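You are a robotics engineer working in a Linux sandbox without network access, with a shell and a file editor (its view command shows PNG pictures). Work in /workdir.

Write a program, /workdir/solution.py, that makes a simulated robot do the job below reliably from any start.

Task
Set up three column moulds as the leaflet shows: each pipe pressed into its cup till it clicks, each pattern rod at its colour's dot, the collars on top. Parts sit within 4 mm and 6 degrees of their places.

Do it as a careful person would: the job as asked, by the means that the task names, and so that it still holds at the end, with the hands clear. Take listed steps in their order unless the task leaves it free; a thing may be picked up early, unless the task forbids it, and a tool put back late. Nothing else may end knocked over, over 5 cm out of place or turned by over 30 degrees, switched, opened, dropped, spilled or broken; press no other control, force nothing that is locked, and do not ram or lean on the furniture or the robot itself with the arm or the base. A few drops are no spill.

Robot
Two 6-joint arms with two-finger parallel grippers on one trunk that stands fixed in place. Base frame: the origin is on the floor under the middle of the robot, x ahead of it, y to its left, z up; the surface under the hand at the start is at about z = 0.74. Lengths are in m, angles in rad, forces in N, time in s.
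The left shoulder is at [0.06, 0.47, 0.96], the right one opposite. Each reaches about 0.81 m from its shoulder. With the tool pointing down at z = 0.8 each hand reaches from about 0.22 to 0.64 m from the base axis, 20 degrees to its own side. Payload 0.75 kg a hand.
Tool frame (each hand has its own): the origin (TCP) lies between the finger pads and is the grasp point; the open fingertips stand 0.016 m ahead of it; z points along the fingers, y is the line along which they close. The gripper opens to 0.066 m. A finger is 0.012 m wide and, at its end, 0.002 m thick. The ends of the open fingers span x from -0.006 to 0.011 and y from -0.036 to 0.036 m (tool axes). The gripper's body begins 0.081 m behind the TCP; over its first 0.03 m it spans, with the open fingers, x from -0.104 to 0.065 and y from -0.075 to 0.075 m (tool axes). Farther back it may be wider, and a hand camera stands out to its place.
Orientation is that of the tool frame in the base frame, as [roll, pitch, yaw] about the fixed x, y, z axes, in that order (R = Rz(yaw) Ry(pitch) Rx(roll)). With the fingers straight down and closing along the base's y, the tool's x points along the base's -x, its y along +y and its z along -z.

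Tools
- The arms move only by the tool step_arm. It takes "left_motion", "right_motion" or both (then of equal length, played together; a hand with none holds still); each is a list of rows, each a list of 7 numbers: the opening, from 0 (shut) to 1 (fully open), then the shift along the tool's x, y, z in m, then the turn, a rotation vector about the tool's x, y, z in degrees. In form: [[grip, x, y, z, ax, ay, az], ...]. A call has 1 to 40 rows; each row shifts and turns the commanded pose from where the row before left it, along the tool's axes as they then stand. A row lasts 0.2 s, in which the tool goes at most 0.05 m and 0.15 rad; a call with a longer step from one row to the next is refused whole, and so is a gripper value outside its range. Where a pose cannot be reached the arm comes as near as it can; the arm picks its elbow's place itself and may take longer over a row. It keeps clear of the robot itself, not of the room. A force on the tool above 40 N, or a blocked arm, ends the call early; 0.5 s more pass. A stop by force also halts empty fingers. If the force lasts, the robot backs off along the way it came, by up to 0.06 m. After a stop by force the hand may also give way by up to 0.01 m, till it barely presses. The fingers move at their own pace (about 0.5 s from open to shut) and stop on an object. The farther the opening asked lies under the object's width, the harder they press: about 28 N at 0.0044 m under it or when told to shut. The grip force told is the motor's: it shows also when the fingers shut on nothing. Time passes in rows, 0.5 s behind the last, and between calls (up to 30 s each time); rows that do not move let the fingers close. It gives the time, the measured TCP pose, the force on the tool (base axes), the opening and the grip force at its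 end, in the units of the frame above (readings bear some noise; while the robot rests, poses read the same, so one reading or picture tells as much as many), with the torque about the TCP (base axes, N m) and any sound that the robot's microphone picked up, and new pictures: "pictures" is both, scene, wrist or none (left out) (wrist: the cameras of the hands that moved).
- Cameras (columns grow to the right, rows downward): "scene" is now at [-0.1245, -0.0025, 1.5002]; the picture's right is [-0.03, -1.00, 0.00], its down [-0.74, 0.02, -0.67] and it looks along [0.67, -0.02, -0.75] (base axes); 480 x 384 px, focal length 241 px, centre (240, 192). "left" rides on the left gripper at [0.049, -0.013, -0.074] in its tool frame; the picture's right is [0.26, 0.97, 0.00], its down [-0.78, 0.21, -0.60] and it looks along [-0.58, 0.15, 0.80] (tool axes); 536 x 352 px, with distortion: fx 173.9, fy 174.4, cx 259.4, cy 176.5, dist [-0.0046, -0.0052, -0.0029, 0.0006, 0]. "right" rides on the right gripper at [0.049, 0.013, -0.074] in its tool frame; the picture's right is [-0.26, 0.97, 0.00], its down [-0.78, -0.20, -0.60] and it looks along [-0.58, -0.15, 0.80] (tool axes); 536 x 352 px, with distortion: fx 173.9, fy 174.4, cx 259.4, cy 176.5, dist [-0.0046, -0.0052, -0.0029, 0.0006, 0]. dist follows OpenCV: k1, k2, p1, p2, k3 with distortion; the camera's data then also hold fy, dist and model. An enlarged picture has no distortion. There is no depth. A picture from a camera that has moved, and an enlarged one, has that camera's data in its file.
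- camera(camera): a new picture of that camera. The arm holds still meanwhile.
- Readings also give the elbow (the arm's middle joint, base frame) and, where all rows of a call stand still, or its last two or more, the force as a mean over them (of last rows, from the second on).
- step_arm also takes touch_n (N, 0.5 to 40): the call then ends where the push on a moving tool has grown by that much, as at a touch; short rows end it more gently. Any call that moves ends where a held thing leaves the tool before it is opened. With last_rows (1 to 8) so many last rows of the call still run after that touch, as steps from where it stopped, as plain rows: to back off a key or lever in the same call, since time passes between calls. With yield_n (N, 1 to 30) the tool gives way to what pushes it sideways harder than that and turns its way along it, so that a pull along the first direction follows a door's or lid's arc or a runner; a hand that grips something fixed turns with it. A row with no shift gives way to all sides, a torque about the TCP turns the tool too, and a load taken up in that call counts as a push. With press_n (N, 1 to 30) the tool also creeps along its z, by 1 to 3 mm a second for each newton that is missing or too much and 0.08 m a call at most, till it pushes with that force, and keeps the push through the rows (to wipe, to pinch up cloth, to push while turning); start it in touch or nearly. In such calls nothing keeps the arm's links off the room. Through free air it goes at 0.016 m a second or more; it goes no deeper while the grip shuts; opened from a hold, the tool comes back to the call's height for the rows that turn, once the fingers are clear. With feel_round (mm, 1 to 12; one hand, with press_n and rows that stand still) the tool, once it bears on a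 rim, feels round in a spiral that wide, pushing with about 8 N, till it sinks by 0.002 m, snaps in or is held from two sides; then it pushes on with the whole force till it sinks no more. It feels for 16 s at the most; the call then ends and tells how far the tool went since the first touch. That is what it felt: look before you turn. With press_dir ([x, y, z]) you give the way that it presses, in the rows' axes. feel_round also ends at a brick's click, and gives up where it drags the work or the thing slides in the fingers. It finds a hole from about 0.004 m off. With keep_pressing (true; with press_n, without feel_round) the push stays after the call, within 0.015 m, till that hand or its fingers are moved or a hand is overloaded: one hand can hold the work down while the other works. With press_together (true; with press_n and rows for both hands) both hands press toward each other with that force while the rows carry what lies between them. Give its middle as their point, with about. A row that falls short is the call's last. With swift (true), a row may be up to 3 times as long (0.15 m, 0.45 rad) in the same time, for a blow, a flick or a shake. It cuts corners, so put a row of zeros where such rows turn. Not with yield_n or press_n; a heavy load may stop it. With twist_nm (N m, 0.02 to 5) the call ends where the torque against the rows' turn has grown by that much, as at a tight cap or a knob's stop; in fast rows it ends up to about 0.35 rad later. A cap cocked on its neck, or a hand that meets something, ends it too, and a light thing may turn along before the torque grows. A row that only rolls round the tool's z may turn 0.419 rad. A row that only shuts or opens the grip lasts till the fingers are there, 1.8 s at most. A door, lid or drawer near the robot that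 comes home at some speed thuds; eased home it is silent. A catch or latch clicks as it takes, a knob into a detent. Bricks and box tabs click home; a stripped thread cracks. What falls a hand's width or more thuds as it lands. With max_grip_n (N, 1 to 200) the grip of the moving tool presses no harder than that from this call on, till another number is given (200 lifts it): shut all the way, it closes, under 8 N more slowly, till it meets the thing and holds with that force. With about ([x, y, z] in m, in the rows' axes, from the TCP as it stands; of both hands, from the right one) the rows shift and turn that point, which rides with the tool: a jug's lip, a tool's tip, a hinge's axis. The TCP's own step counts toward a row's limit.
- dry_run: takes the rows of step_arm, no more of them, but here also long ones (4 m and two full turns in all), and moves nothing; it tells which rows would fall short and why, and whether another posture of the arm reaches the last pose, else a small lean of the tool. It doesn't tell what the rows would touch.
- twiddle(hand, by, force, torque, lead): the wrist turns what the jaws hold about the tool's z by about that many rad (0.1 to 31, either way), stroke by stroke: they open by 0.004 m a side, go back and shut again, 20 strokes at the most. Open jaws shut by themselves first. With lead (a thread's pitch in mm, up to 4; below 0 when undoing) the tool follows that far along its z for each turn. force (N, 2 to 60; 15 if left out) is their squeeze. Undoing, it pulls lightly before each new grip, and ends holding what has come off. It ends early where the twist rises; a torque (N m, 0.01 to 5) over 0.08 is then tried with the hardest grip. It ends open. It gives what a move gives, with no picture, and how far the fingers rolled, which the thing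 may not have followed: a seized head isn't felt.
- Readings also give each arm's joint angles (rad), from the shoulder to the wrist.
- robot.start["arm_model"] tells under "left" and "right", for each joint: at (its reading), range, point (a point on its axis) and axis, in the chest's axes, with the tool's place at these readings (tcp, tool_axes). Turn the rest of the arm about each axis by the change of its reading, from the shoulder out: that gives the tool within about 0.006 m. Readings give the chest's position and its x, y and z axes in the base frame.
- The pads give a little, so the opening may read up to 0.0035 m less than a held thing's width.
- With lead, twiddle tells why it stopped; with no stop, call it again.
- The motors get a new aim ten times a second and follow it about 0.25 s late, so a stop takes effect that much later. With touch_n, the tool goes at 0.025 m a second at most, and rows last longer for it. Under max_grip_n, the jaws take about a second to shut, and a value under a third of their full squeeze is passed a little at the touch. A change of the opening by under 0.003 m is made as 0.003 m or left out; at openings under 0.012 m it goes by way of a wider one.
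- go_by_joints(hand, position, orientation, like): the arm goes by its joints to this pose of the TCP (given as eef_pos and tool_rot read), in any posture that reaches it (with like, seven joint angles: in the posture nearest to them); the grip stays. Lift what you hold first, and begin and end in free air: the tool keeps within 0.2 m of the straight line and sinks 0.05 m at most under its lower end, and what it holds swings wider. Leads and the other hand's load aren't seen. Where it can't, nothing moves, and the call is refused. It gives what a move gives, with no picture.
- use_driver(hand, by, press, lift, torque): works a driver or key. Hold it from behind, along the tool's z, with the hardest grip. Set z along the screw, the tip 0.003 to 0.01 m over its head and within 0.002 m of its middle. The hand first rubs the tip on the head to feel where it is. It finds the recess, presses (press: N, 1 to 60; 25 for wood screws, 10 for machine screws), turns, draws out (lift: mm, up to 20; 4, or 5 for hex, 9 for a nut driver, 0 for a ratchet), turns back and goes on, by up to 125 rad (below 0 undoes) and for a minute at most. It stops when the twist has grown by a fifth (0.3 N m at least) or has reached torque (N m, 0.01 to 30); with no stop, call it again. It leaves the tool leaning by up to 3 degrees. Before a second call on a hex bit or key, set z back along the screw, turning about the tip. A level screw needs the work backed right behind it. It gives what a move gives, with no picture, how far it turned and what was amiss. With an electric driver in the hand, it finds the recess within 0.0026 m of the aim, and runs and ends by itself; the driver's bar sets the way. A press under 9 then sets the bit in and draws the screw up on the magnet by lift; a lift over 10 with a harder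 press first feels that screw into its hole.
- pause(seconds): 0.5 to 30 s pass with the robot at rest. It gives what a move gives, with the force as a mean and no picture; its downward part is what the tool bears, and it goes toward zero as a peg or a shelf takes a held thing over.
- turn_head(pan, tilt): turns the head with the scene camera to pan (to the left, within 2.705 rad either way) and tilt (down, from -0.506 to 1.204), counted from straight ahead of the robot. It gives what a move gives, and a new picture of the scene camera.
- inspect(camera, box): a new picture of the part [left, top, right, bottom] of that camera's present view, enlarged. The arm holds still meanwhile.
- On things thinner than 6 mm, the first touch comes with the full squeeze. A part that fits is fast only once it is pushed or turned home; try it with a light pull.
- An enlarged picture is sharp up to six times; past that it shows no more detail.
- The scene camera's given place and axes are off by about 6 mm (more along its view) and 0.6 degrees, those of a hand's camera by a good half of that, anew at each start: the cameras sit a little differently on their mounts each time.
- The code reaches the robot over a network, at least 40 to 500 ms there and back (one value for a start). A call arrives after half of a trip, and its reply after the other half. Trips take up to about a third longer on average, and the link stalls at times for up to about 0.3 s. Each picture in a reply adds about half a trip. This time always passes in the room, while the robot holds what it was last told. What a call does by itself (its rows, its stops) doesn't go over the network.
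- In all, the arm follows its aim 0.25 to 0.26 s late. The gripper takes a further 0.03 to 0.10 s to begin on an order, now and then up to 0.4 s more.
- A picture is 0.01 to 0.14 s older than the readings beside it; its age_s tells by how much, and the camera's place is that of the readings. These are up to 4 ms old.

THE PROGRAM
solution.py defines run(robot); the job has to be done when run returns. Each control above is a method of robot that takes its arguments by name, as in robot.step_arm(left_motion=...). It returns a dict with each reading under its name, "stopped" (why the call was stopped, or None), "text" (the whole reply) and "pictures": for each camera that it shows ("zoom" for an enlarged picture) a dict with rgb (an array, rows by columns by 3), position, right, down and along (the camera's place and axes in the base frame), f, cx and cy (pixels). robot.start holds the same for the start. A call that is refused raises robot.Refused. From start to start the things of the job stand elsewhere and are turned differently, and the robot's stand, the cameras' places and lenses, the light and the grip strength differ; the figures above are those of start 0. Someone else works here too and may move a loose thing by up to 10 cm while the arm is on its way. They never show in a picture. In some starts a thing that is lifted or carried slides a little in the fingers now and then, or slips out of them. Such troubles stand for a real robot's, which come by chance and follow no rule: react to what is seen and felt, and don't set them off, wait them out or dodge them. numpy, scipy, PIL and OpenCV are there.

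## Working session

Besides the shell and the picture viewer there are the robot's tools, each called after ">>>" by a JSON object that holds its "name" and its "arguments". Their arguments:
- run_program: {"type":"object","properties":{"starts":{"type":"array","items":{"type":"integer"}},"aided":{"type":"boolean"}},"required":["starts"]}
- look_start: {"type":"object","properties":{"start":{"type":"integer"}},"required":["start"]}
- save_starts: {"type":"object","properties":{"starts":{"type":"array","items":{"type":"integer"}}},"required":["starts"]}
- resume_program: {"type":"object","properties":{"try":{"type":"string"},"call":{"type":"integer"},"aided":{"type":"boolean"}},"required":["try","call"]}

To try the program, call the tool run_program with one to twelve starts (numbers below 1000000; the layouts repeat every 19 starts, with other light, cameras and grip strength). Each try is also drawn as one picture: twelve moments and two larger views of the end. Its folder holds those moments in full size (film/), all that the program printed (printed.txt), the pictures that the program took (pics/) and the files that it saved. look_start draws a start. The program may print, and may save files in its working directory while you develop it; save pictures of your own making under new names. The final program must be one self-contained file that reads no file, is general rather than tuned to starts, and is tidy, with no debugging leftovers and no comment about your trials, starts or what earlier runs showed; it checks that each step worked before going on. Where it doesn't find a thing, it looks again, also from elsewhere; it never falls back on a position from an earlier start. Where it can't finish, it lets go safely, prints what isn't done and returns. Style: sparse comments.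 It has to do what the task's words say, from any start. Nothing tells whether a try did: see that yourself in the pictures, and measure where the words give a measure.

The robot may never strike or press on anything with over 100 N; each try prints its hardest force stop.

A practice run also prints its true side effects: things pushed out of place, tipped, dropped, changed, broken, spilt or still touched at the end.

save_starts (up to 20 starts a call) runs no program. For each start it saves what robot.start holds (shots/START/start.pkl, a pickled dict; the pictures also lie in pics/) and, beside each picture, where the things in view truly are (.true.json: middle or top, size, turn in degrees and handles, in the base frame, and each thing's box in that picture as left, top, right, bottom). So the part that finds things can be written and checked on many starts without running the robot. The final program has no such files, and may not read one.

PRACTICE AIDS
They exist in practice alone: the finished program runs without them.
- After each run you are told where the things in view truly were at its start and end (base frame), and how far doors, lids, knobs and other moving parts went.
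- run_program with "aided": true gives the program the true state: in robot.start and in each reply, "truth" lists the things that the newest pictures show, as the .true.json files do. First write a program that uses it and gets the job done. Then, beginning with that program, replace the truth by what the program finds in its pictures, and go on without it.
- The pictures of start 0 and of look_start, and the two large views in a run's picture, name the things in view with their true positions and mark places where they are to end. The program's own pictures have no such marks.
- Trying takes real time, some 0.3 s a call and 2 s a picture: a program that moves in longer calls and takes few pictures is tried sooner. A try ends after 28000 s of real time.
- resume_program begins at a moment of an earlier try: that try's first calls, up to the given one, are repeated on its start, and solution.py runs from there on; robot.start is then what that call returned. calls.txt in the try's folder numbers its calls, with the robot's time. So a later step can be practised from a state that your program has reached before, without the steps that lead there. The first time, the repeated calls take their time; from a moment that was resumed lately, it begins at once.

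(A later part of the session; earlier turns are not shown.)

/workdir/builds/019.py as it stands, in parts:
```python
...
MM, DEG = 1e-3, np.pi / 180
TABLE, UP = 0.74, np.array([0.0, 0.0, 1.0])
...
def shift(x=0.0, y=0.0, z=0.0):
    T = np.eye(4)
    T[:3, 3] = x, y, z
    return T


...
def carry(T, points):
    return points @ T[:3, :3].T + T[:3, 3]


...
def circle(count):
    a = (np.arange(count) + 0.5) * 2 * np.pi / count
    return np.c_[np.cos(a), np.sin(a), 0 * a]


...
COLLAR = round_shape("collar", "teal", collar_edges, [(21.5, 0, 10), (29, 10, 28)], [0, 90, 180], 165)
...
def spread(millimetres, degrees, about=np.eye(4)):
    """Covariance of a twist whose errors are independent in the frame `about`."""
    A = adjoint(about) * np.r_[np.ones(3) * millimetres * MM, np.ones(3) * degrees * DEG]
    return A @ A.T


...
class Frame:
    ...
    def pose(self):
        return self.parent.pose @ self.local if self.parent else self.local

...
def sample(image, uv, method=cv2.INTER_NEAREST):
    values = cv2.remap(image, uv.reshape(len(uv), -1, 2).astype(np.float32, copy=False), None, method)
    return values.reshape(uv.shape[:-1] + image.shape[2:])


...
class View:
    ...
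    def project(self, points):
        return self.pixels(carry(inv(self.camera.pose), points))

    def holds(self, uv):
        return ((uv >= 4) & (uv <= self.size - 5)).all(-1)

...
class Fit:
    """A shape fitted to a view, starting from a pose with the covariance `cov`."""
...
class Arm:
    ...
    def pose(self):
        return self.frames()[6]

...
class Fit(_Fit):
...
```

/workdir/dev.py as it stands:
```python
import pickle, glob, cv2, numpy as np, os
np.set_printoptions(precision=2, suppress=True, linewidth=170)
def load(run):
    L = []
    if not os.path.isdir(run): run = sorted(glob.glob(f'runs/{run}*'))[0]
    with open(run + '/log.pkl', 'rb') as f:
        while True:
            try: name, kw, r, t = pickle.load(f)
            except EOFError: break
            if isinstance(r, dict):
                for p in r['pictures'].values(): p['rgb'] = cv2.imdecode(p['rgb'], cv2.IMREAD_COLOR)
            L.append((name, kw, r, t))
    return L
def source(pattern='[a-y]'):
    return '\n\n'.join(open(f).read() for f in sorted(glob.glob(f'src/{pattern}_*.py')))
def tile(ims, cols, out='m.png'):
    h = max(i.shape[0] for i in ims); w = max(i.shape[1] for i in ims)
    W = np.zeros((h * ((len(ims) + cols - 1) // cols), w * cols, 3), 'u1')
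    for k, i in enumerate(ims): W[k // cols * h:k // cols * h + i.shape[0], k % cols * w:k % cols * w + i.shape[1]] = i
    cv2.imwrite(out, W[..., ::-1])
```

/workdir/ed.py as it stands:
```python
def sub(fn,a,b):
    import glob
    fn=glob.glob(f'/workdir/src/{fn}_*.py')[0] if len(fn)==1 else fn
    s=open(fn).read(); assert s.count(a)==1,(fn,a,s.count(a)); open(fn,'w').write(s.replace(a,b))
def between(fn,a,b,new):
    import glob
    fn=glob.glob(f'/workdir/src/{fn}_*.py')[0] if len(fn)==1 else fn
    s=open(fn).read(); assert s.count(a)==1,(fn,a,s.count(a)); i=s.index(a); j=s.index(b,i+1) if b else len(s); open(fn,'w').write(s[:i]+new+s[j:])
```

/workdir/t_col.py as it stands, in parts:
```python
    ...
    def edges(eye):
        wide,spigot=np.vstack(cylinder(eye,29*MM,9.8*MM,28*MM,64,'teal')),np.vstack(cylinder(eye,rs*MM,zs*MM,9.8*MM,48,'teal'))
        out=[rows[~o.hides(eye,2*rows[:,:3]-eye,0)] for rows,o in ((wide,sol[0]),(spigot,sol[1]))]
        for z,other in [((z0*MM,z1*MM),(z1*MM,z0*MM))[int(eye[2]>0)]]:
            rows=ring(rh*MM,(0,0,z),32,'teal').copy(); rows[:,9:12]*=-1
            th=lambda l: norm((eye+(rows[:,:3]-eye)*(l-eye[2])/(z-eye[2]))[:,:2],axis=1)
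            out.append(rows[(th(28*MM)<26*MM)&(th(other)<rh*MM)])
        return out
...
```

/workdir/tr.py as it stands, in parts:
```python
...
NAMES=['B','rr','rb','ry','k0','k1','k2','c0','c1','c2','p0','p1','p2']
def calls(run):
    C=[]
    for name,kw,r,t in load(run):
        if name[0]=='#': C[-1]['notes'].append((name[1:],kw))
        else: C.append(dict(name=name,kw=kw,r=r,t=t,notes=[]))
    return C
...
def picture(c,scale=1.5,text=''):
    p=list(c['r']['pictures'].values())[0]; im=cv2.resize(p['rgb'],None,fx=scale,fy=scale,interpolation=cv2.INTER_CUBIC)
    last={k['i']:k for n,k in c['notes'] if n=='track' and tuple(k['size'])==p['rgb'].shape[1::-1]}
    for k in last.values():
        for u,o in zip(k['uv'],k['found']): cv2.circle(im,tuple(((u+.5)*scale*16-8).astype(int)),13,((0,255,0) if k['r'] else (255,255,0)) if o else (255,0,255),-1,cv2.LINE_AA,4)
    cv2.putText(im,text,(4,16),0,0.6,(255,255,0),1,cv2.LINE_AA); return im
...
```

```bash
cd /workdir; cat crop.py; python3 tr.py 019_start21 44 70 | cut -c1-150 | grep -v rows | head -20; python3 tr.py 019_start21 P 46 49 51 53 26 70
```

```text
"""crop.py RUN idx n n n ... : crops round thing idx in the pictures of calls n"""
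from tr import *
def crop(c,i,size=240,dots=False,text=''):
    p=list(c['r']['pictures'].values())[0]; K=[k for m,k in c['notes'] if m=='track' and k['i']==i and tuple(k['size'])==p['rgb'].shape[1::-1]]
    if not K: return None
    k=K[-1]; lo,hi=k['uv'].min(0),k['uv'].max(0); mid=(lo+hi)/2; s=size/(1.5*max(hi-lo)); M=np.c_[np.eye(2)*s,size/2-s*mid]
    im=cv2.warpAffine(p['rgb'],M,(size,size),flags=cv2.INTER_CUBIC)
    if dots:
        for u,o in zip(k['uv'],k['found']): cv2.circle(im,tuple(((u*s+M[:,2])*16).astype(int)),13,(0,255,0) if o else (255,0,255),-1,cv2.LINE_AA,4)
    cv2.putText(im,text+' q%.2f'%k['q'],(3,14),0,0.45,(255,255,0),1,cv2.LINE_AA); return im
if __name__=='__main__':
    C=calls(sys.argv[1]); ims=[]
    for a in sys.argv[2:]:
        i,ns=a.split(':')
        for n in ns.split(','):
            im=crop(C[int(n)],NAMES.index(i),text=n)
            if im is not None: ims.append(im)
    tile(ims,6)
44    i B+ | 
46    c B+ | 
48    c B+ | c1+ q0.94 s0.94 !0.3 (92.0 171.6 -0.8) tilt(0.1 0.1)
50    c B+ | 
52    c B+ | 
54    c B+ | 
57    c B+ | c2+ q0.95 s0.85 !0.5 (-110.3 102.0 22.7) tilt(-0.2 0.1) hold(7.4 -0.0 25.3)(-20.0 -0.2)
59    c B+ | c2+ q0.84 s0.86 !0.5 (1.7 -2.2 39.2) tilt(0.1 0.0) hold(7.5 -0.1 25.3)(-20.0 -0.2)
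60    i B+ | c2+ q0.98 s0.46 !0.4 (1.7 -2.1 39.2) tilt(0.0 -0.1) hold(7.4 -0.1 25.3)(-19.9 -0.2)
62    c B+ | c2+ q0.75 s0.59 !0.6 (-2.8 -0.5 22.3) tilt(0.4 0.5) hold(7.6 -0.1 25.3)(-20.1 -0.2)
63    i B+ | c2? q0.94 s0.16 !0.3 (-2.8 -0.5 22.3) tilt(0.4 0.5) hold(7.6 -0.1 25.3)(-20.1 -0.2)
65    c B+ | c2+ q0.72 s0.62 !0.7 (-0.9 1.2 25.5) tilt(0.1 0.3) hold(7.7 -0.1 25.2)(-20.3 -0.2)
66    i B+ | c2? q0.82 s0.17 !0.6 (-0.9 1.2 25.5) tilt(0.1 0.3) hold(7.7 -0.1 25.2)(-20.3 -0.2)
68    c B+ | c2+ q0.88 s0.52 !0.3 (0.5 -0.3 10.5) tilt(-0.0 0.1) hold(7.7 -0.1 25.1)(-20.3 -0.2)
69    i B+ | c0+ q0.95 s1.00 !0.2 (-65.1 206.2 -1.0) tilt(-0.0 0.0)Traceback (most recent call last):
  File "/workdir/tr.py", line 29, in <module>
    tile([picture(C[n],1.5 if len(N)>2 else 2,str(n)) for n in N],2 if len(N)<7 else 3)
          ~~~~~~~^^^^^^^^^^^^^^^^^^^^^^^^^^^^^^^^^^^^
  File "/workdir/tr.py", line 18, in picture
    p=list(c['r']['pictures'].values())[0]; im=cv2.resize(p['rgb'],None,fx=scale,fy=scale,interpolation=cv2.INTER_CUBIC)
      ~~~~~~~~~~~~~~~~~~~~~~~~~~~~~~~~~^^^
IndexError: list index out of range
```

View /workdir/m.png

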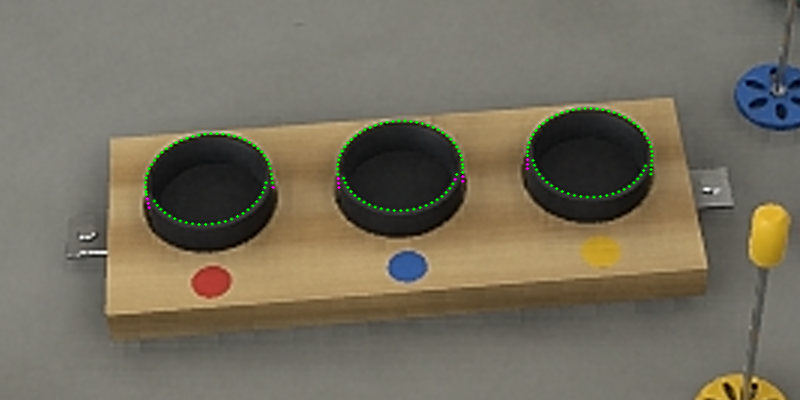

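```bash
cd /workdir; python3 crop.py 019_start21 c2:46,48,50,52,54,57,59,60,69,72 c0:44,69,46 c1:44,48,69 c2:163,138
```

```text
Traceback (most recent call last):
  File "/workdir/crop.py", line 16, in <module>
    im=crop(C[int(n)],NAMES.index(i),text=n)
  File "/workdir/crop.py", line 4, in crop
    p=list(c['r']['pictures'].values())[0]; K=[k for m,k in c['notes'] if m=='track' and k['i']==i and tuple(k['size'])==p['rgb'].shape[1::-1]]
      ~~~~~~~~~~~~~~~~~~~~~~~~~~~~~~~~~^^^
IndexError: list index out of range
```

View /workdir/m.png

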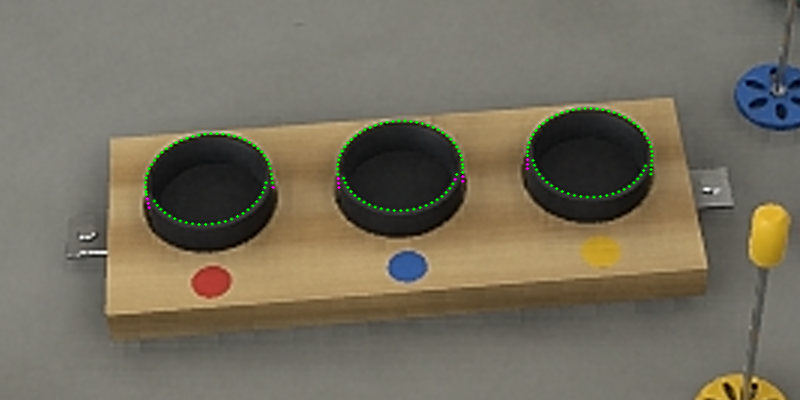

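```bash
cd /workdir; python3 - <<'E'
from ed import *
sub('crop.py',"    p=list(c['r']['pictures'].values())[0];","    if not c['r']['pictures']: return None\n    p=list(c['r']['pictures'].values())[0];")
sub('crop.py',"im=cv2.warpAffine(p['rgb'],M,(size,size),flags=cv2.INTER_CUBIC)","im=cv2.warpAffine(p['rgb'],M,(size,size),flags=cv2.INTER_CUBIC)\n    if NAMES[i][0]=='c': im=np.clip(im*2.5,0,255).astype('u1')")
E
python3 crop.py 019_start21 c2:46,48,50,52,54,57,59,60,69,71,72,73 c0:69,46 c1:48,69,76,78,80,82,84,86 && echo done
```

```text
done
```

View /workdir/m.png

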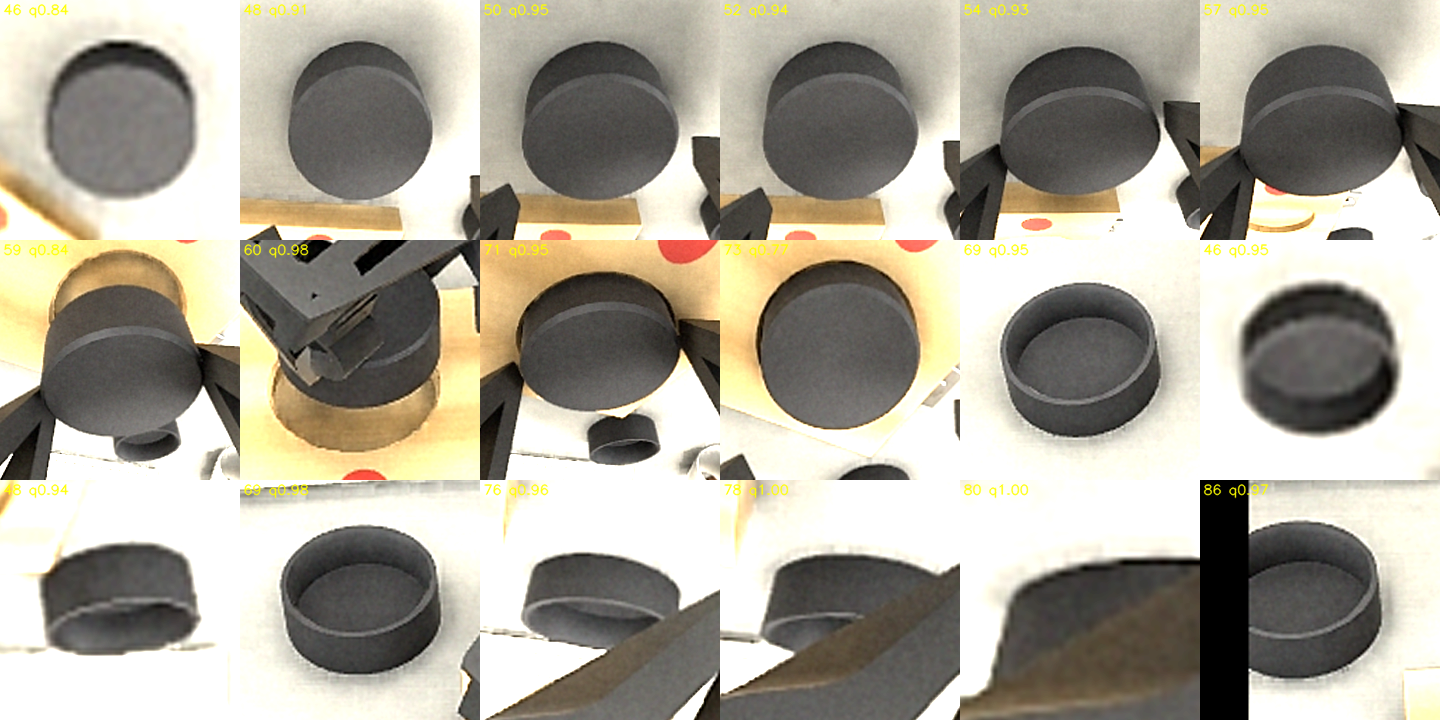

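```bash
cd /workdir; cat > t_cup.py <<'E'
from tr import *
import types
exec(source('[a-d]'))
rows=[]
for run in sorted(glob.glob('runs/01[2369]_*')):
    C=calls(run)
    for n,c in enumerate(C):
        if not isinstance(c['r'],dict) or not c['r']['pictures']: continue
        p=list(c['r']['pictures'].values())[0]
        last={k['i']:k for m,k in c['notes'] if m=='track' and NAMES[k['i']][0]=='c' and k['r'] and tuple(k['size'])==p['rgb'].shape[1::-1]}
        for i,k in last.items():
            v=View(p,types.SimpleNamespace(pose=k['cam'])); T=k['fit']; eye=carry(inv(T),k['cam'][:3,3]); d=norm(eye-0.022*UP); el=(eye[2]-0.022)/d
            e=circle(24); g=v.rgb.mean(2)
            P=lambda r: v.project(carry(T,e*r*MM+0.0218*UP))
            if not v.holds(P(28)).all(): continue
            I={r:sample(g,P(r),cv2.INTER_LINEAR) for r in (27.5,24.5,22,16,8)}
            X=np.vstack([e[:,:2]*r for r in (24.5,22,16,8)])/25; y=np.log(np.concatenate([I[r] for r in (24.5,22,16,8)])+1)
            A=np.c_[np.ones(len(X)),X,X**2,X[:,0]*X[:,1]]; res=y-A@np.linalg.lstsq(A,y,rcond=None)[0]
            rat=np.log(I[27.5]/I[24.5])
            rows.append((run[5:],n,i,c['name'],k['held'] is not None,k['slot'] is not None,k['share'],v.focal[0]/d*MM,el,np.median(rat),np.percentile(rat,25),np.median(np.abs(res)),np.median(I[16])))
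    if len(rows)>0: print('.',end='',flush=True)
pickle.dump(rows,open('cache/cup.pkl','wb'))
E
OMP_NUM_THREADS=1 python3 t_cup.py; cat > t_cup2.py <<'E'
import pickle,numpy as np
np.set_printoptions(precision=2,suppress=True,linewidth=160)
R=pickle.load(open('cache/cup.pkl','rb')); up=np.array([r[0]=='019_start21' and r[2]==9 and r[1]>44 for r in R]); X=np.array([r[4:] for r in R],float); hand=np.array([r[3]=='camera' for r in R])
for tag,m in (('hand loose',hand&(X[:,0]==0)&(X[:,1]==0)&(X[:,2]>.7)),('hand held',hand&(X[:,0]==1)&(X[:,2]>.5)),('hand seated',hand&(X[:,1]==1)&(X[:,2]>.5)),('head loose',~hand&(X[:,0]==0)&(X[:,1]==0)&(X[:,2]>.8)),('head seated',~hand&(X[:,1]==1)&(X[:,2]>.55))):
    m=m&(X[:,3]>0.9)&(X[:,4]>0.5)
    for u in (0,1):
        k=m&(up==u)
        if k.any(): print(tag,'down' if u else 'up  ',k.sum(),*[np.percentile(X[k,j],[0,2,50,98,100]) for j in (5,6,7)])
E
python3 t_cup2.py
```

```text
....................hand loose up   260 [0.06 0.21 0.47 0.93 1.28] [-0.16 -0.05  0.24  0.61  0.66] [0.09 0.11 0.19 0.34 0.4 ]
hand loose down 4 [-0.04 -0.04  0.    0.02  0.02] [-0.08 -0.08 -0.03 -0.01 -0.01] [0.02 0.02 0.03 0.03 0.03]
hand held up   239 [-0.06  0.04  0.3   0.67  1.  ] [-0.33 -0.23  0.03  0.23  0.61] [0.09 0.13 0.23 0.33 0.36]
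hand held down 5 [-0.11 -0.1  -0.02  0.01  0.01] [-0.2  -0.19 -0.16 -0.15 -0.14] [0.04 0.04 0.04 0.05 0.05]
hand seated up   139 [0.21 0.23 0.45 0.74 0.78] [-0.06 -0.02  0.19  0.45  0.53] [0.08 0.12 0.18 0.29 0.32]
hand seated down 2 [-0.06 -0.06 -0.05 -0.04 -0.04] [-0.12 -0.12 -0.11 -0.09 -0.09] [0.03 0.03 0.04 0.04 0.04]
head loose up   77 [0.28 0.33 0.41 0.54 0.55] [0.07 0.1  0.25 0.36 0.38] [0.08 0.09 0.11 0.15 0.16]
head seated up   527 [0.27 0.33 0.48 0.61 0.65] [-0.07  0.    0.17  0.34  0.42] [0.08 0.09 0.15 0.19 0.2 ]
head seated down 5 [-0.13 -0.13 -0.12 -0.1  -0.1 ] [-0.2  -0.2  -0.17 -0.11 -0.11] [0.01 0.01 0.01 0.01 0.01]/workdir/t_cup.py:19: RuntimeWarning: divide by zero encountered in divide
  rat=np.log(I[27.5]/I[24.5])
/workdir/t_cup.py:19: RuntimeWarning: divide by zero encountered in log
  rat=np.log(I[27.5]/I[24.5])
```

```bash
cd /workdir; python3 tr.py 019_start20 196 256 | cut -c1-170 | sed 's/ B+ | / /' | awk 'NR<8 || NR>22' | head -44; python3 tr.py 019_start20 592 604 | cut -c1-170;  python3 tr.py 019_start23 527 536 | cut -c1-170
```

```text
196    c  | p1+ q0.92 s0.93 !0.6 (-3.1 -1.4 50.7) tilt(0.8 -0.5) hold(41.8 -0.2 22.3)(-70.5 0.5)
197    i p1? q1.00 s0.20 !1.5 (-3.1 -1.4 50.6) tilt(0.8 -0.5) hold(41.8 -0.2 22.3)(-70.5 0.5)
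198 l rows3 op48.4 F(-2 2 1) line_up>glide move(3.0 1.6 -10.2) miss(1.3 0.7 0.4)
199    c  | p1+ q0.94 s0.93 !0.3 (1.7 0.0 41.1) tilt(0.2 0.3) hold(41.8 -0.2 22.3)(-70.6 0.6)
200    i p1+ q0.96 s0.21 !2.0 (1.5 -0.2 40.9) tilt(-0.2 0.2) hold(41.9 -0.2 22.4)(-70.3 0.5)
201 l rows6 op48.4 F(-2 2 1) lower>glide move(-0.9 -0.2 -16.3) miss(-0.0 -0.2 -1.0)
202    c  | p1+ q0.91 s0.66 !0.8 (0.2 0.2 23.5) tilt(0.7 -0.2) hold(42.0 -0.2 22.2)(-70.6 0.5)
218 l rows5 op62.4 F(-2 -0 1) reach>glide move(-0.8 -0.0 -42.3) miss(1.9 -0.4 -0.1)
219    c  | 
220 l rows2 op62.4 F(1 -0 1) reach>glide move(-1.6 0.8 -0.3) miss(-0.2 -0.4 -1.0)
221    c  | 
222 l rows3 op49.2 F(1 -0 1)
223 l rows4 op49.2 F(3 -1 -2) lift>glide move(0.1 0.1 24.9) miss(-0.5 0.1 -0.5)
224    c  | p2+ q0.99 s0.97 !0.8 (-92.8 300.4 49.1) tilt(22.8 52.5) hold(34.1 0.5 33.8)(-49.8 -0.3)
225 l rows40 op49.2 F(-3 1 -1)
226 l rows11 op49.2 F(-3 2 1) bring>travel move(73.3 -253.0 50.1) miss(-2.5 -0.9 -5.4)
227    c p2+ q0.96 s0.96 !1.3 (-0.4 0.2 48.9) tilt(0.0 -1.0) hold(34.2 0.4 33.5)(-50.3 -0.3)
228    i p2+ q0.97 s0.84 !1.3 (-0.3 0.5 49.0) tilt(-0.1 -1.0) hold(34.2 0.5 33.4)(-50.2 -0.4)
229 l rows2 op49.2 F(-3 1 0) line_up>glide move(1.1 0.6 -8.6) miss(0.9 2.3 -5.0)
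230    c p2+ q0.95 s0.96 !0.7 (0.9 2.4 35.3) tilt(0.4 -0.6) hold(34.3 0.4 33.3)(-50.4 -0.4)
231    i p2+ q0.95 s0.84 !0.9 (0.9 2.4 35.3) tilt(0.4 -0.4) hold(34.2 0.5 33.4)(-50.3 -0.4)
232 l rows2 op49.2 F(4 -2 -2) line_up>glide move(-0.5 -1.8 5.2) miss(1.3 -0.4 1.3)
233    c p2+ q0.95 s0.96 !0.7 (2.5 -0.3 42.4) tilt(-0.2 0.1) hold(34.3 0.4 33.3)(-50.4 -0.4)
234    i p2+ q0.98 s0.84 !1.6 (2.6 -0.0 42.5) tilt(-0.2 0.2) hold(34.3 0.5 33.3)(-50.3 -0.4)
235 l rows7 op49.2 F(-4 3 2) lower>glide move(-1.5 0.1 -18.0) miss(1.9 -1.3 6.2)
236    c p2+ q0.93 s0.74 !1.6 (3.6 -0.6 29.9) tilt(-0.6 -0.0) hold(34.6 0.4 33.1)(-50.6 -0.4)
237    i p2+ q0.93 s0.60 !1.1 (3.5 -0.9 29.8) tilt(-0.5 0.2) hold(34.5 0.4 33.3)(-50.3 -0.4)
238 l rows4 op49.2 F(-4 6 8) lower>glide move(-2.2 1.0 -14.2) miss(3.4 -2.1 14.2)
239    c p2+ q0.94 s0.73 !2.2 (4.6 -2.7 30.2) tilt(-0.9 0.6) hold(34.9 0.4 33.0)(-50.9 -0.4)
240    i p2+ q0.95 s0.60 !0.8 (4.6 -2.7 30.1) tilt(-1.0 0.4) hold(35.0 0.4 33.0)(-51.1 -0.4)
241 l rows3 op49.2 F(-4 6 9)
242 l rows3 op49.2 F(5 -2 -2) lift>glide move(-0.0 0.0 13.3) miss(-0.8 0.7 1.2)
243    c p2+ q0.94 s0.96 !1.2 (3.9 -2.0 44.4) tilt(-1.0 0.2) hold(34.9 0.4 32.9)(-51.2 -0.4)
244 l rows14 op49.2 F(-3 2 2) bring>travel move(-144.6 26.9 -22.8) miss(2.6 0.2 0.5)
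245    c p2+ q0.93 s0.96 !0.8 (-141.0 113.1 22.6) tilt(-0.2 0.3) hold(34.7 0.4 33.0)(-51.0 -0.3)
246    i p2+ q1.00 s0.87 !2.4 (-140.2 112.9 22.4) tilt(-0.8 -0.0) hold(34.9 0.4 32.6)(-51.6 -0.4)
247 l rows3 op49.2 F(-3 2 -0) line_up>glide move(-3.1 0.0 -17.1) miss(1.4 -0.4 -0.5)
248    c p2+ q0.97 s0.96 !1.2 (-143.1 112.2 4.6) tilt(0.2 0.3) hold(34.7 0.4 32.9)(-51.2 -0.3)
249    i p2+ q1.00 s0.87 !1.8 (-142.5 112.6 4.7) tilt(-0.2 0.0) hold(34.9 0.4 32.5)(-51.7 -0.4)
250 l rows2 op49.2 F(-4 2 4) set_down>glide move(0.2 0.0 -7.4) miss(0.6 -0.7 1.0)
251    c p2+ q0.93 s0.96 !1.2 (-141.5 111.7 -1.2) tilt(0.2 0.3) hold(34.7 0.4 32.8)(-51.3 -0.3)
252 l rows3 op62.0 F(-1 2 1)
253    c p2+ q0.95 s1.00 !1.1 (-142.0 111.4 -0.9) tilt(0.1 0.0)
254 l rows13 op62.0 F(1 0 -2) release>glide move(0.2 -0.4 99.8) miss(1.5 1.1 0.4)
592    i B+ | 
593 r rows16 op65.6 F(-3 -0 1) pick>travel move(286.9 374.1 -209.6) miss(0.1 -0.0 -2.4)
594    c B? k0X | k1+ q0.92 s1.00 !0.4 (223.9 -263.5 -1.4) tilt(-0.2 0.1)
595    i B+ | p0+ q1.00 s0.63 !0.2 (0.6 0.7 15.4) tilt(0.1 0.1)
596 r rows4 op65.6 F(-3 -2 0) reach>glide move(3.7 11.0 -23.7) miss(1.0 -1.3 -0.0)
597    c B? k0X | k1+ q0.88 s1.00 !0.7 (223.9 -263.5 -1.4) tilt(-0.2 0.1)
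598    i B+ | k0+ q0.81 s0.97 !0.3 (69.8 -167.5 23.1) tilt(-55.5 14.1)
599 r rows5 op65.6 F(-3 -2 1) reach>glide move(5.0 19.3 -40.2) miss(0.5 -0.3 -0.1)
600    c k0X B? | k1+ q0.96 s1.00 !0.6 (223.9 -263.5 -1.4) tilt(-0.2 0.1)
601    i B+ | p0+ q1.00 s0.63 !0.2 (0.5 0.7 15.4) tilt(0.1 0.1)
602 r rows3 op13.6 F(-1 -2 2)
603 r rows3 op66.0 F(-2 -1 0)
604 r rows25 op66.0 F(3 -0 0) hunt>park move(-297.1 -406.4 277.0) miss(0.9 -0.0 -1.3)
527    i B+ | 
528 r rows23 op66.0 F(0 1 1) pick>travel move(426.6 501.8 -228.6) miss(-2.6 1.6 -2.9)
529    c k0X | k0X q0.55 s0.89 !0.4 (162.1 -79.1 27.3) tilt(0.1 0.0)
530    i B? | p2+ q1.00 s0.63 !0.1 (1.4 0.5 15.4) tilt(-0.1 0.1)
531 r rows4 op66.0 F(-5 -2 2) reach>glide move(2.6 -1.5 -24.1) miss(-0.7 -0.4 -2.4)
532    c k0X | 
533    i B? | p2+ q1.00 s0.63 !0.1 (1.4 0.5 15.4) tilt(-0.0 0.1)
535 r rows25 op66.0 F(2 -1 2) hunt>park move(-422.7 -503.2 259.4) miss(2.6 -3.3 -0.0)
```

```bash
cd /workdir; python3 - <<'E'
import sys; sys.argv=['x']
from tr import *
A=calls('019_start23'); B=calls('019_start20'); D=calls('019_start24')
ims=[picture(A[n],1.3,'23:%d'%n) for n in (529,532)]+[picture(B[n],1.3,'20:%d'%n) for n in (594,600)]+[picture(D[n],1.3,'24:%d'%n) for n in (353,357) if D[n]['r']['pictures']]
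tile(ims,2)
E
python3 tr.py 019_start24 351 360 | cut -c1-170; python3 tr.py 019_start24 22 30 | cut -c1-170
```

```text
351    i B+ | 
352 r rows33 op35.8 F(1 -0 -0) pick>travel move(323.9 358.8 -220.0) miss(-0.4 2.1 -2.5)
353    c B? | rr+ q1.00 s0.36 !1.4 (67.4 10.2 19.6) tilt(27.9 -49.7)
354 r rows3 op35.8 F(2 1 2) reach>glide move(-2.9 -0.4 -20.1) miss(0.3 -0.3 -0.9)
355    c B? | p1+ q1.00 s0.44 !0.9 (1.3 1.0 15.3) tilt(0.1 -0.0)
356 r rows5 op35.8 F(2 -0 1) reach>glide move(0.2 1.1 -38.8) miss(-0.2 -1.2 -2.8)
357    c  | 
358 r rows3 op1.0 F(3 1 3)
359 r rows3 op35.8 F(-3 -1 1)
360 r rows36 op35.8 F(2 -1 1) hunt>park move(-318.8 -359.5 290.6) miss(0.7 -0.8 -0.5)
22    c B+ | 
23 l rows22 op65.9 F(2 1 -0) travel>park move(-46.2 576.3 50.9) miss(-0.4 0.6 -0.9)
24 r rows9 op65.9 F(-1 1 1) start>travel move(60.0 232.3 -49.8) miss(-0.9 0.3 -1.5)
25    c B+ | 
26 r rows11 op65.9 F(-1 -3 0) pick>travel move(-38.9 269.1 -184.4) miss(-1.1 0.6 -0.0)
27    c B? c0X | c2+ q0.97 s1.00 !1.1 (-63.3 274.8 -0.6) tilt(0.1 0.1)
28    i c0X | c2+ q1.00 s0.62 !0.6 (-63.3 274.7 -0.6) tilt(0.1 0.1)
29    c  | c0+ q0.98 s1.00 !0.3 (-166.6 36.2 -0.1) tilt(0.1 0.1)
30 r rows4 op65.9 F(2 2 -1) pick>travel move(60.3 -80.8 0.9) miss(1.7 -0.4 0.7)
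```

View /workdir/m.png

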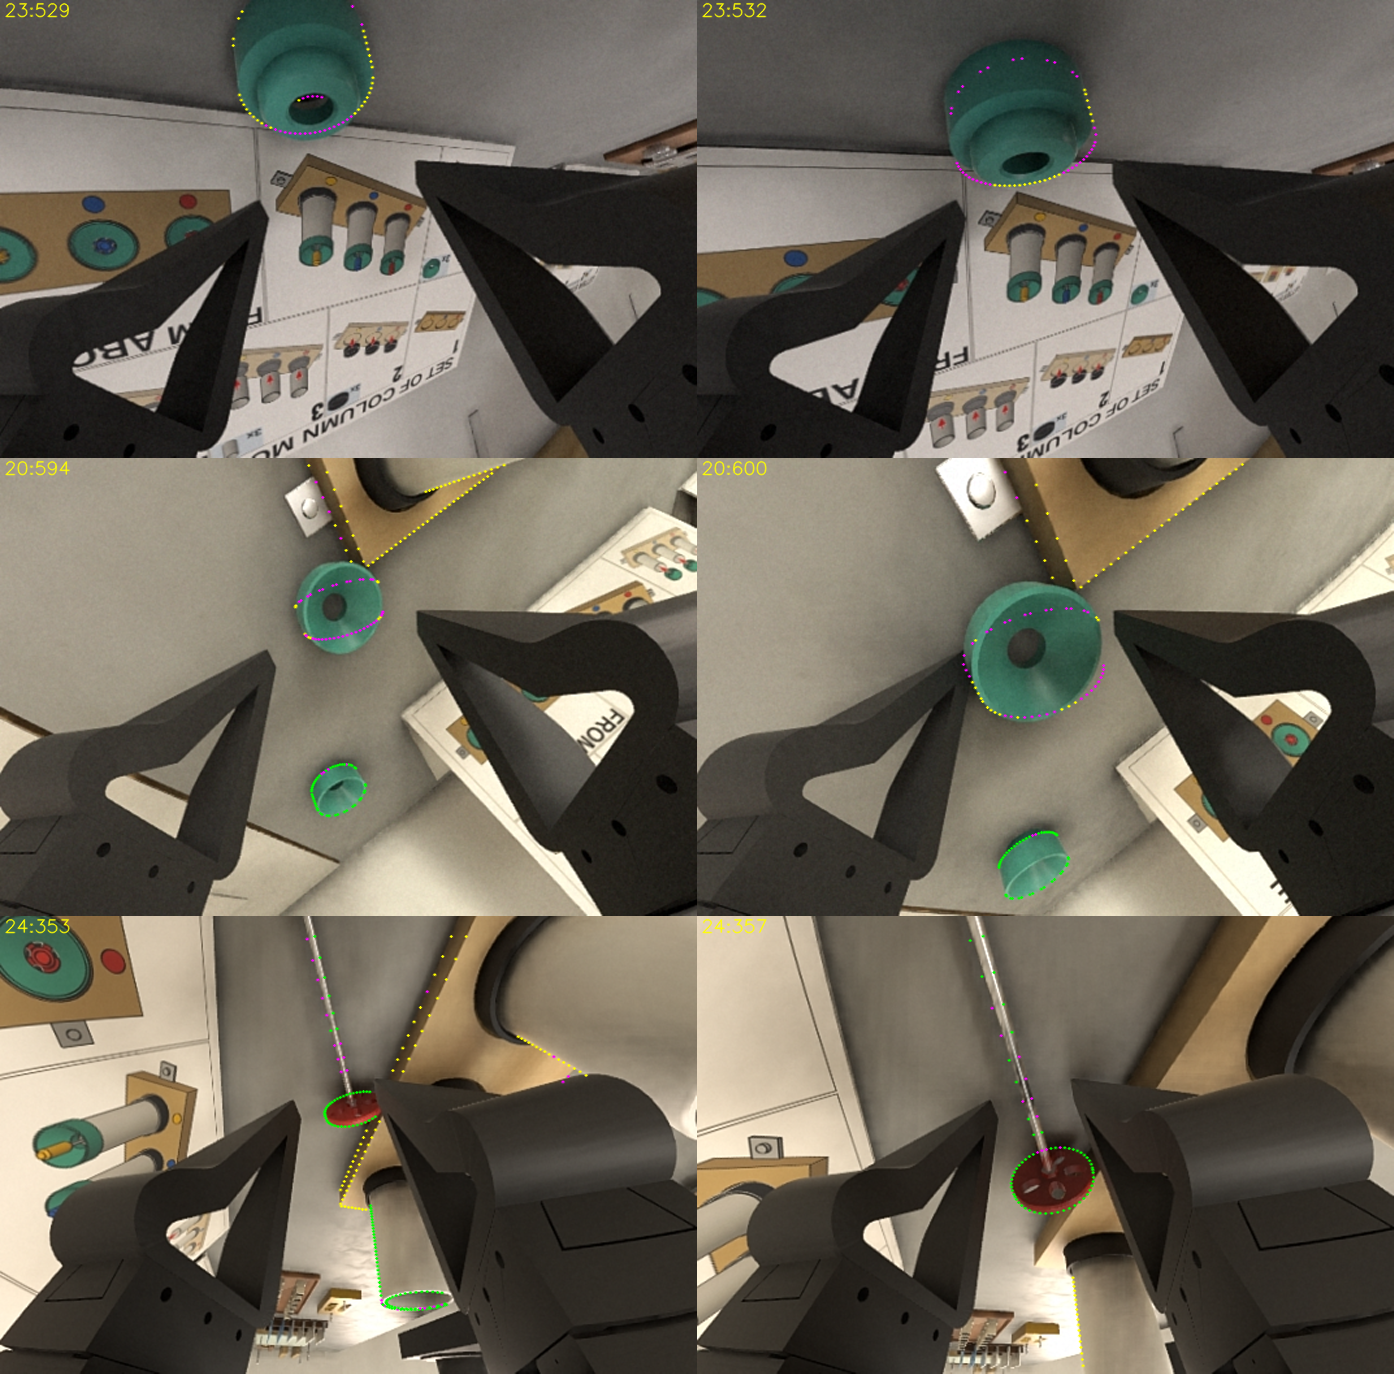

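```bash
cd /workdir; python3 - <<'E'
import sys; sys.argv=['x']
from tr import *
import types
exec(source('[a-d]'))
out=[];empty=[]
for run in sorted(glob.glob('runs/01[69]_*')):
    C=calls(run)
    for n,c in enumerate(C):
        if c['name']=='step_arm' and isinstance(c['r'],dict):
            h='left' if 'left_motion' in c['kw'] else 'right'; rows=c['kw'][h+'_motion']; op=c['r'][h+'_opening']/MM
            if rows[-1][0]==0 and op<6 and not np.any(np.array(rows)[:,1:]): out.append('%.2f'%op)
print(' '.join(out))
C=calls('019_start23')
for n in (529,532):
    c=C[n]; k=[k for m,k in c['notes'] if m=='track' and NAMES[k['i']]=='k0'][-1]; v=View(list(c['r']['pictures'].values())[0],types.SimpleNamespace(pose=k['cam']))
    T=[t for t in (c['r']['truth']['things'] if isinstance(c['r']['truth'],dict) else c['r']['truth']) if 'collar' in t['name']]
    print(n,'est',carry(k['pose'],COLLAR.middle)/MM,'fit',carry(k['fit'],COLLAR.middle)/MM,'true',[np.array(t['centre'])/MM for t in T],'board',k['board'][:3,3]/MM,'cam',k['cam'][:3,3]/MM,'q',k['q'],k['sd']/MM)
    for mm,dg in ((3,1),(6,2),(10,4)):
        F=Fit(v,COLLAR,k['pose'],spread(mm,dg,shift(*COLLAR.middle)),[]); print('   ',mm,'q%.2f s%.2f'%(F.quality,F.share),carry(F.pose,COLLAR.middle)/MM,F.pose[:3,2])
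E
```

```text
529 est [697.04 -93.99 754.  ] fit [697.53 -94.69 753.23] true [array([ 362., -291.,  754.]), array([ 487., -257.,  754.]), array([679., -99., 754.])] board [526.64 -14.96 740.9 ] cam [ 617.13 -132.81  834.9 ] q 0.5454545454545454 [ 0.53  0.39  0.24  2.49  2.51 69.86]
    3 q0.67 s0.89 [697.54 -94.67 753.04] [ 0.03  0.01 -1.  ]
    6 q0.67 s0.88 [697.53 -94.67 753.06] [ 0.03  0.01 -1.  ]
    10 q0.68 s0.88 [697.52 -94.69 753.11] [ 0.04  0.01 -1.  ]
532 est [697.1  -93.99 754.01] fit [698.45 -92.51 758.1 ] true [array([ 362., -291.,  754.]), array([ 487., -257.,  754.]), array([679., -99., 754.])] board [526.63 -14.96 740.9 ] cam [ 619.05 -134.4   808.94] q 0.35714285714285715 [ 0.41  0.26  0.31  3.49  3.51 69.91]
    3 q0.57 s1.00 [697.02 -94.07 752.91] [-0. -0. -1.]
    6 q0.58 s1.00 [696.72 -94.57 755.53] [ 0.13  0.08 -0.99]
    10 q0.54 s1.00 [697.64 -93.86 753.69] [ 0.19  0.1  -0.98]
```

```bash
cd /workdir; python3 - <<'E'
import sys; sys.argv=['x']
from tr import *
import types
exec(source('[a-d]'))
out=[]
for run in sorted(glob.glob('runs/01[69]_*')):
    C=calls(run)
    for n,c in enumerate(C):
        if c['name']=='step_arm' and isinstance(c['r'],dict):
            h='left' if 'left_motion' in c['kw'] else 'right'; rows=c['kw'][h+'_motion']; op=c['r'][h+'_opening']/MM
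            if rows[-1][0]==0 and op<6 and np.abs(np.array(rows)[:,1:]).max()<1e-6: out.append('%.2f'%op)
print(' '.join(out))
C=calls('019_start23'); ims=[]
for n in (529,532):
    c=C[n]; k=[k for m,k in c['notes'] if m=='track' and NAMES[k['i']]=='k0'][-1]; p=list(c['r']['pictures'].values())[0]; v=View(p,types.SimpleNamespace(pose=k['cam']))
    F=Fit(v,COLLAR,k['pose'],spread(3,1,shift(*COLLAR.middle)),[]); s=5
    im=cv2.resize(np.clip(p['rgb']*1.8,0,255).astype('u1'),None,fx=s,fy=s,interpolation=cv2.INTER_CUBIC)
    for u,o in zip(F.edges.uv,F.found): cv2.circle(im,tuple(((u+.5)*s).astype(int)),3,(255,255,0) if o else (255,0,255),-1)
    ims.append(im[:800,800:1650])
tile(ims,2)
E
```

```text
0.00 0.00 0.00 0.00 0.00 2.70 0.00 2.70 0.00 0.00 0.00 0.00 0.00 2.80 0.00 2.80 0.00 0.00 0.00 0.00 0.00 2.30 2.30 0.00 2.50 0.00 0.00 0.00 0.00 0.00 0.00 0.00 0.00 0.00 0.00 0.00 0.00 0.00 0.00 2.80 0.00 0.00 2.80 0.00 0.00 0.00 0.00 0.00 0.00 0.00 0.00 0.00 0.00 0.00 0.00 0.00 0.00 0.00 0.00 0.00 1.00 2.90 0.00 2.60 0.00
```

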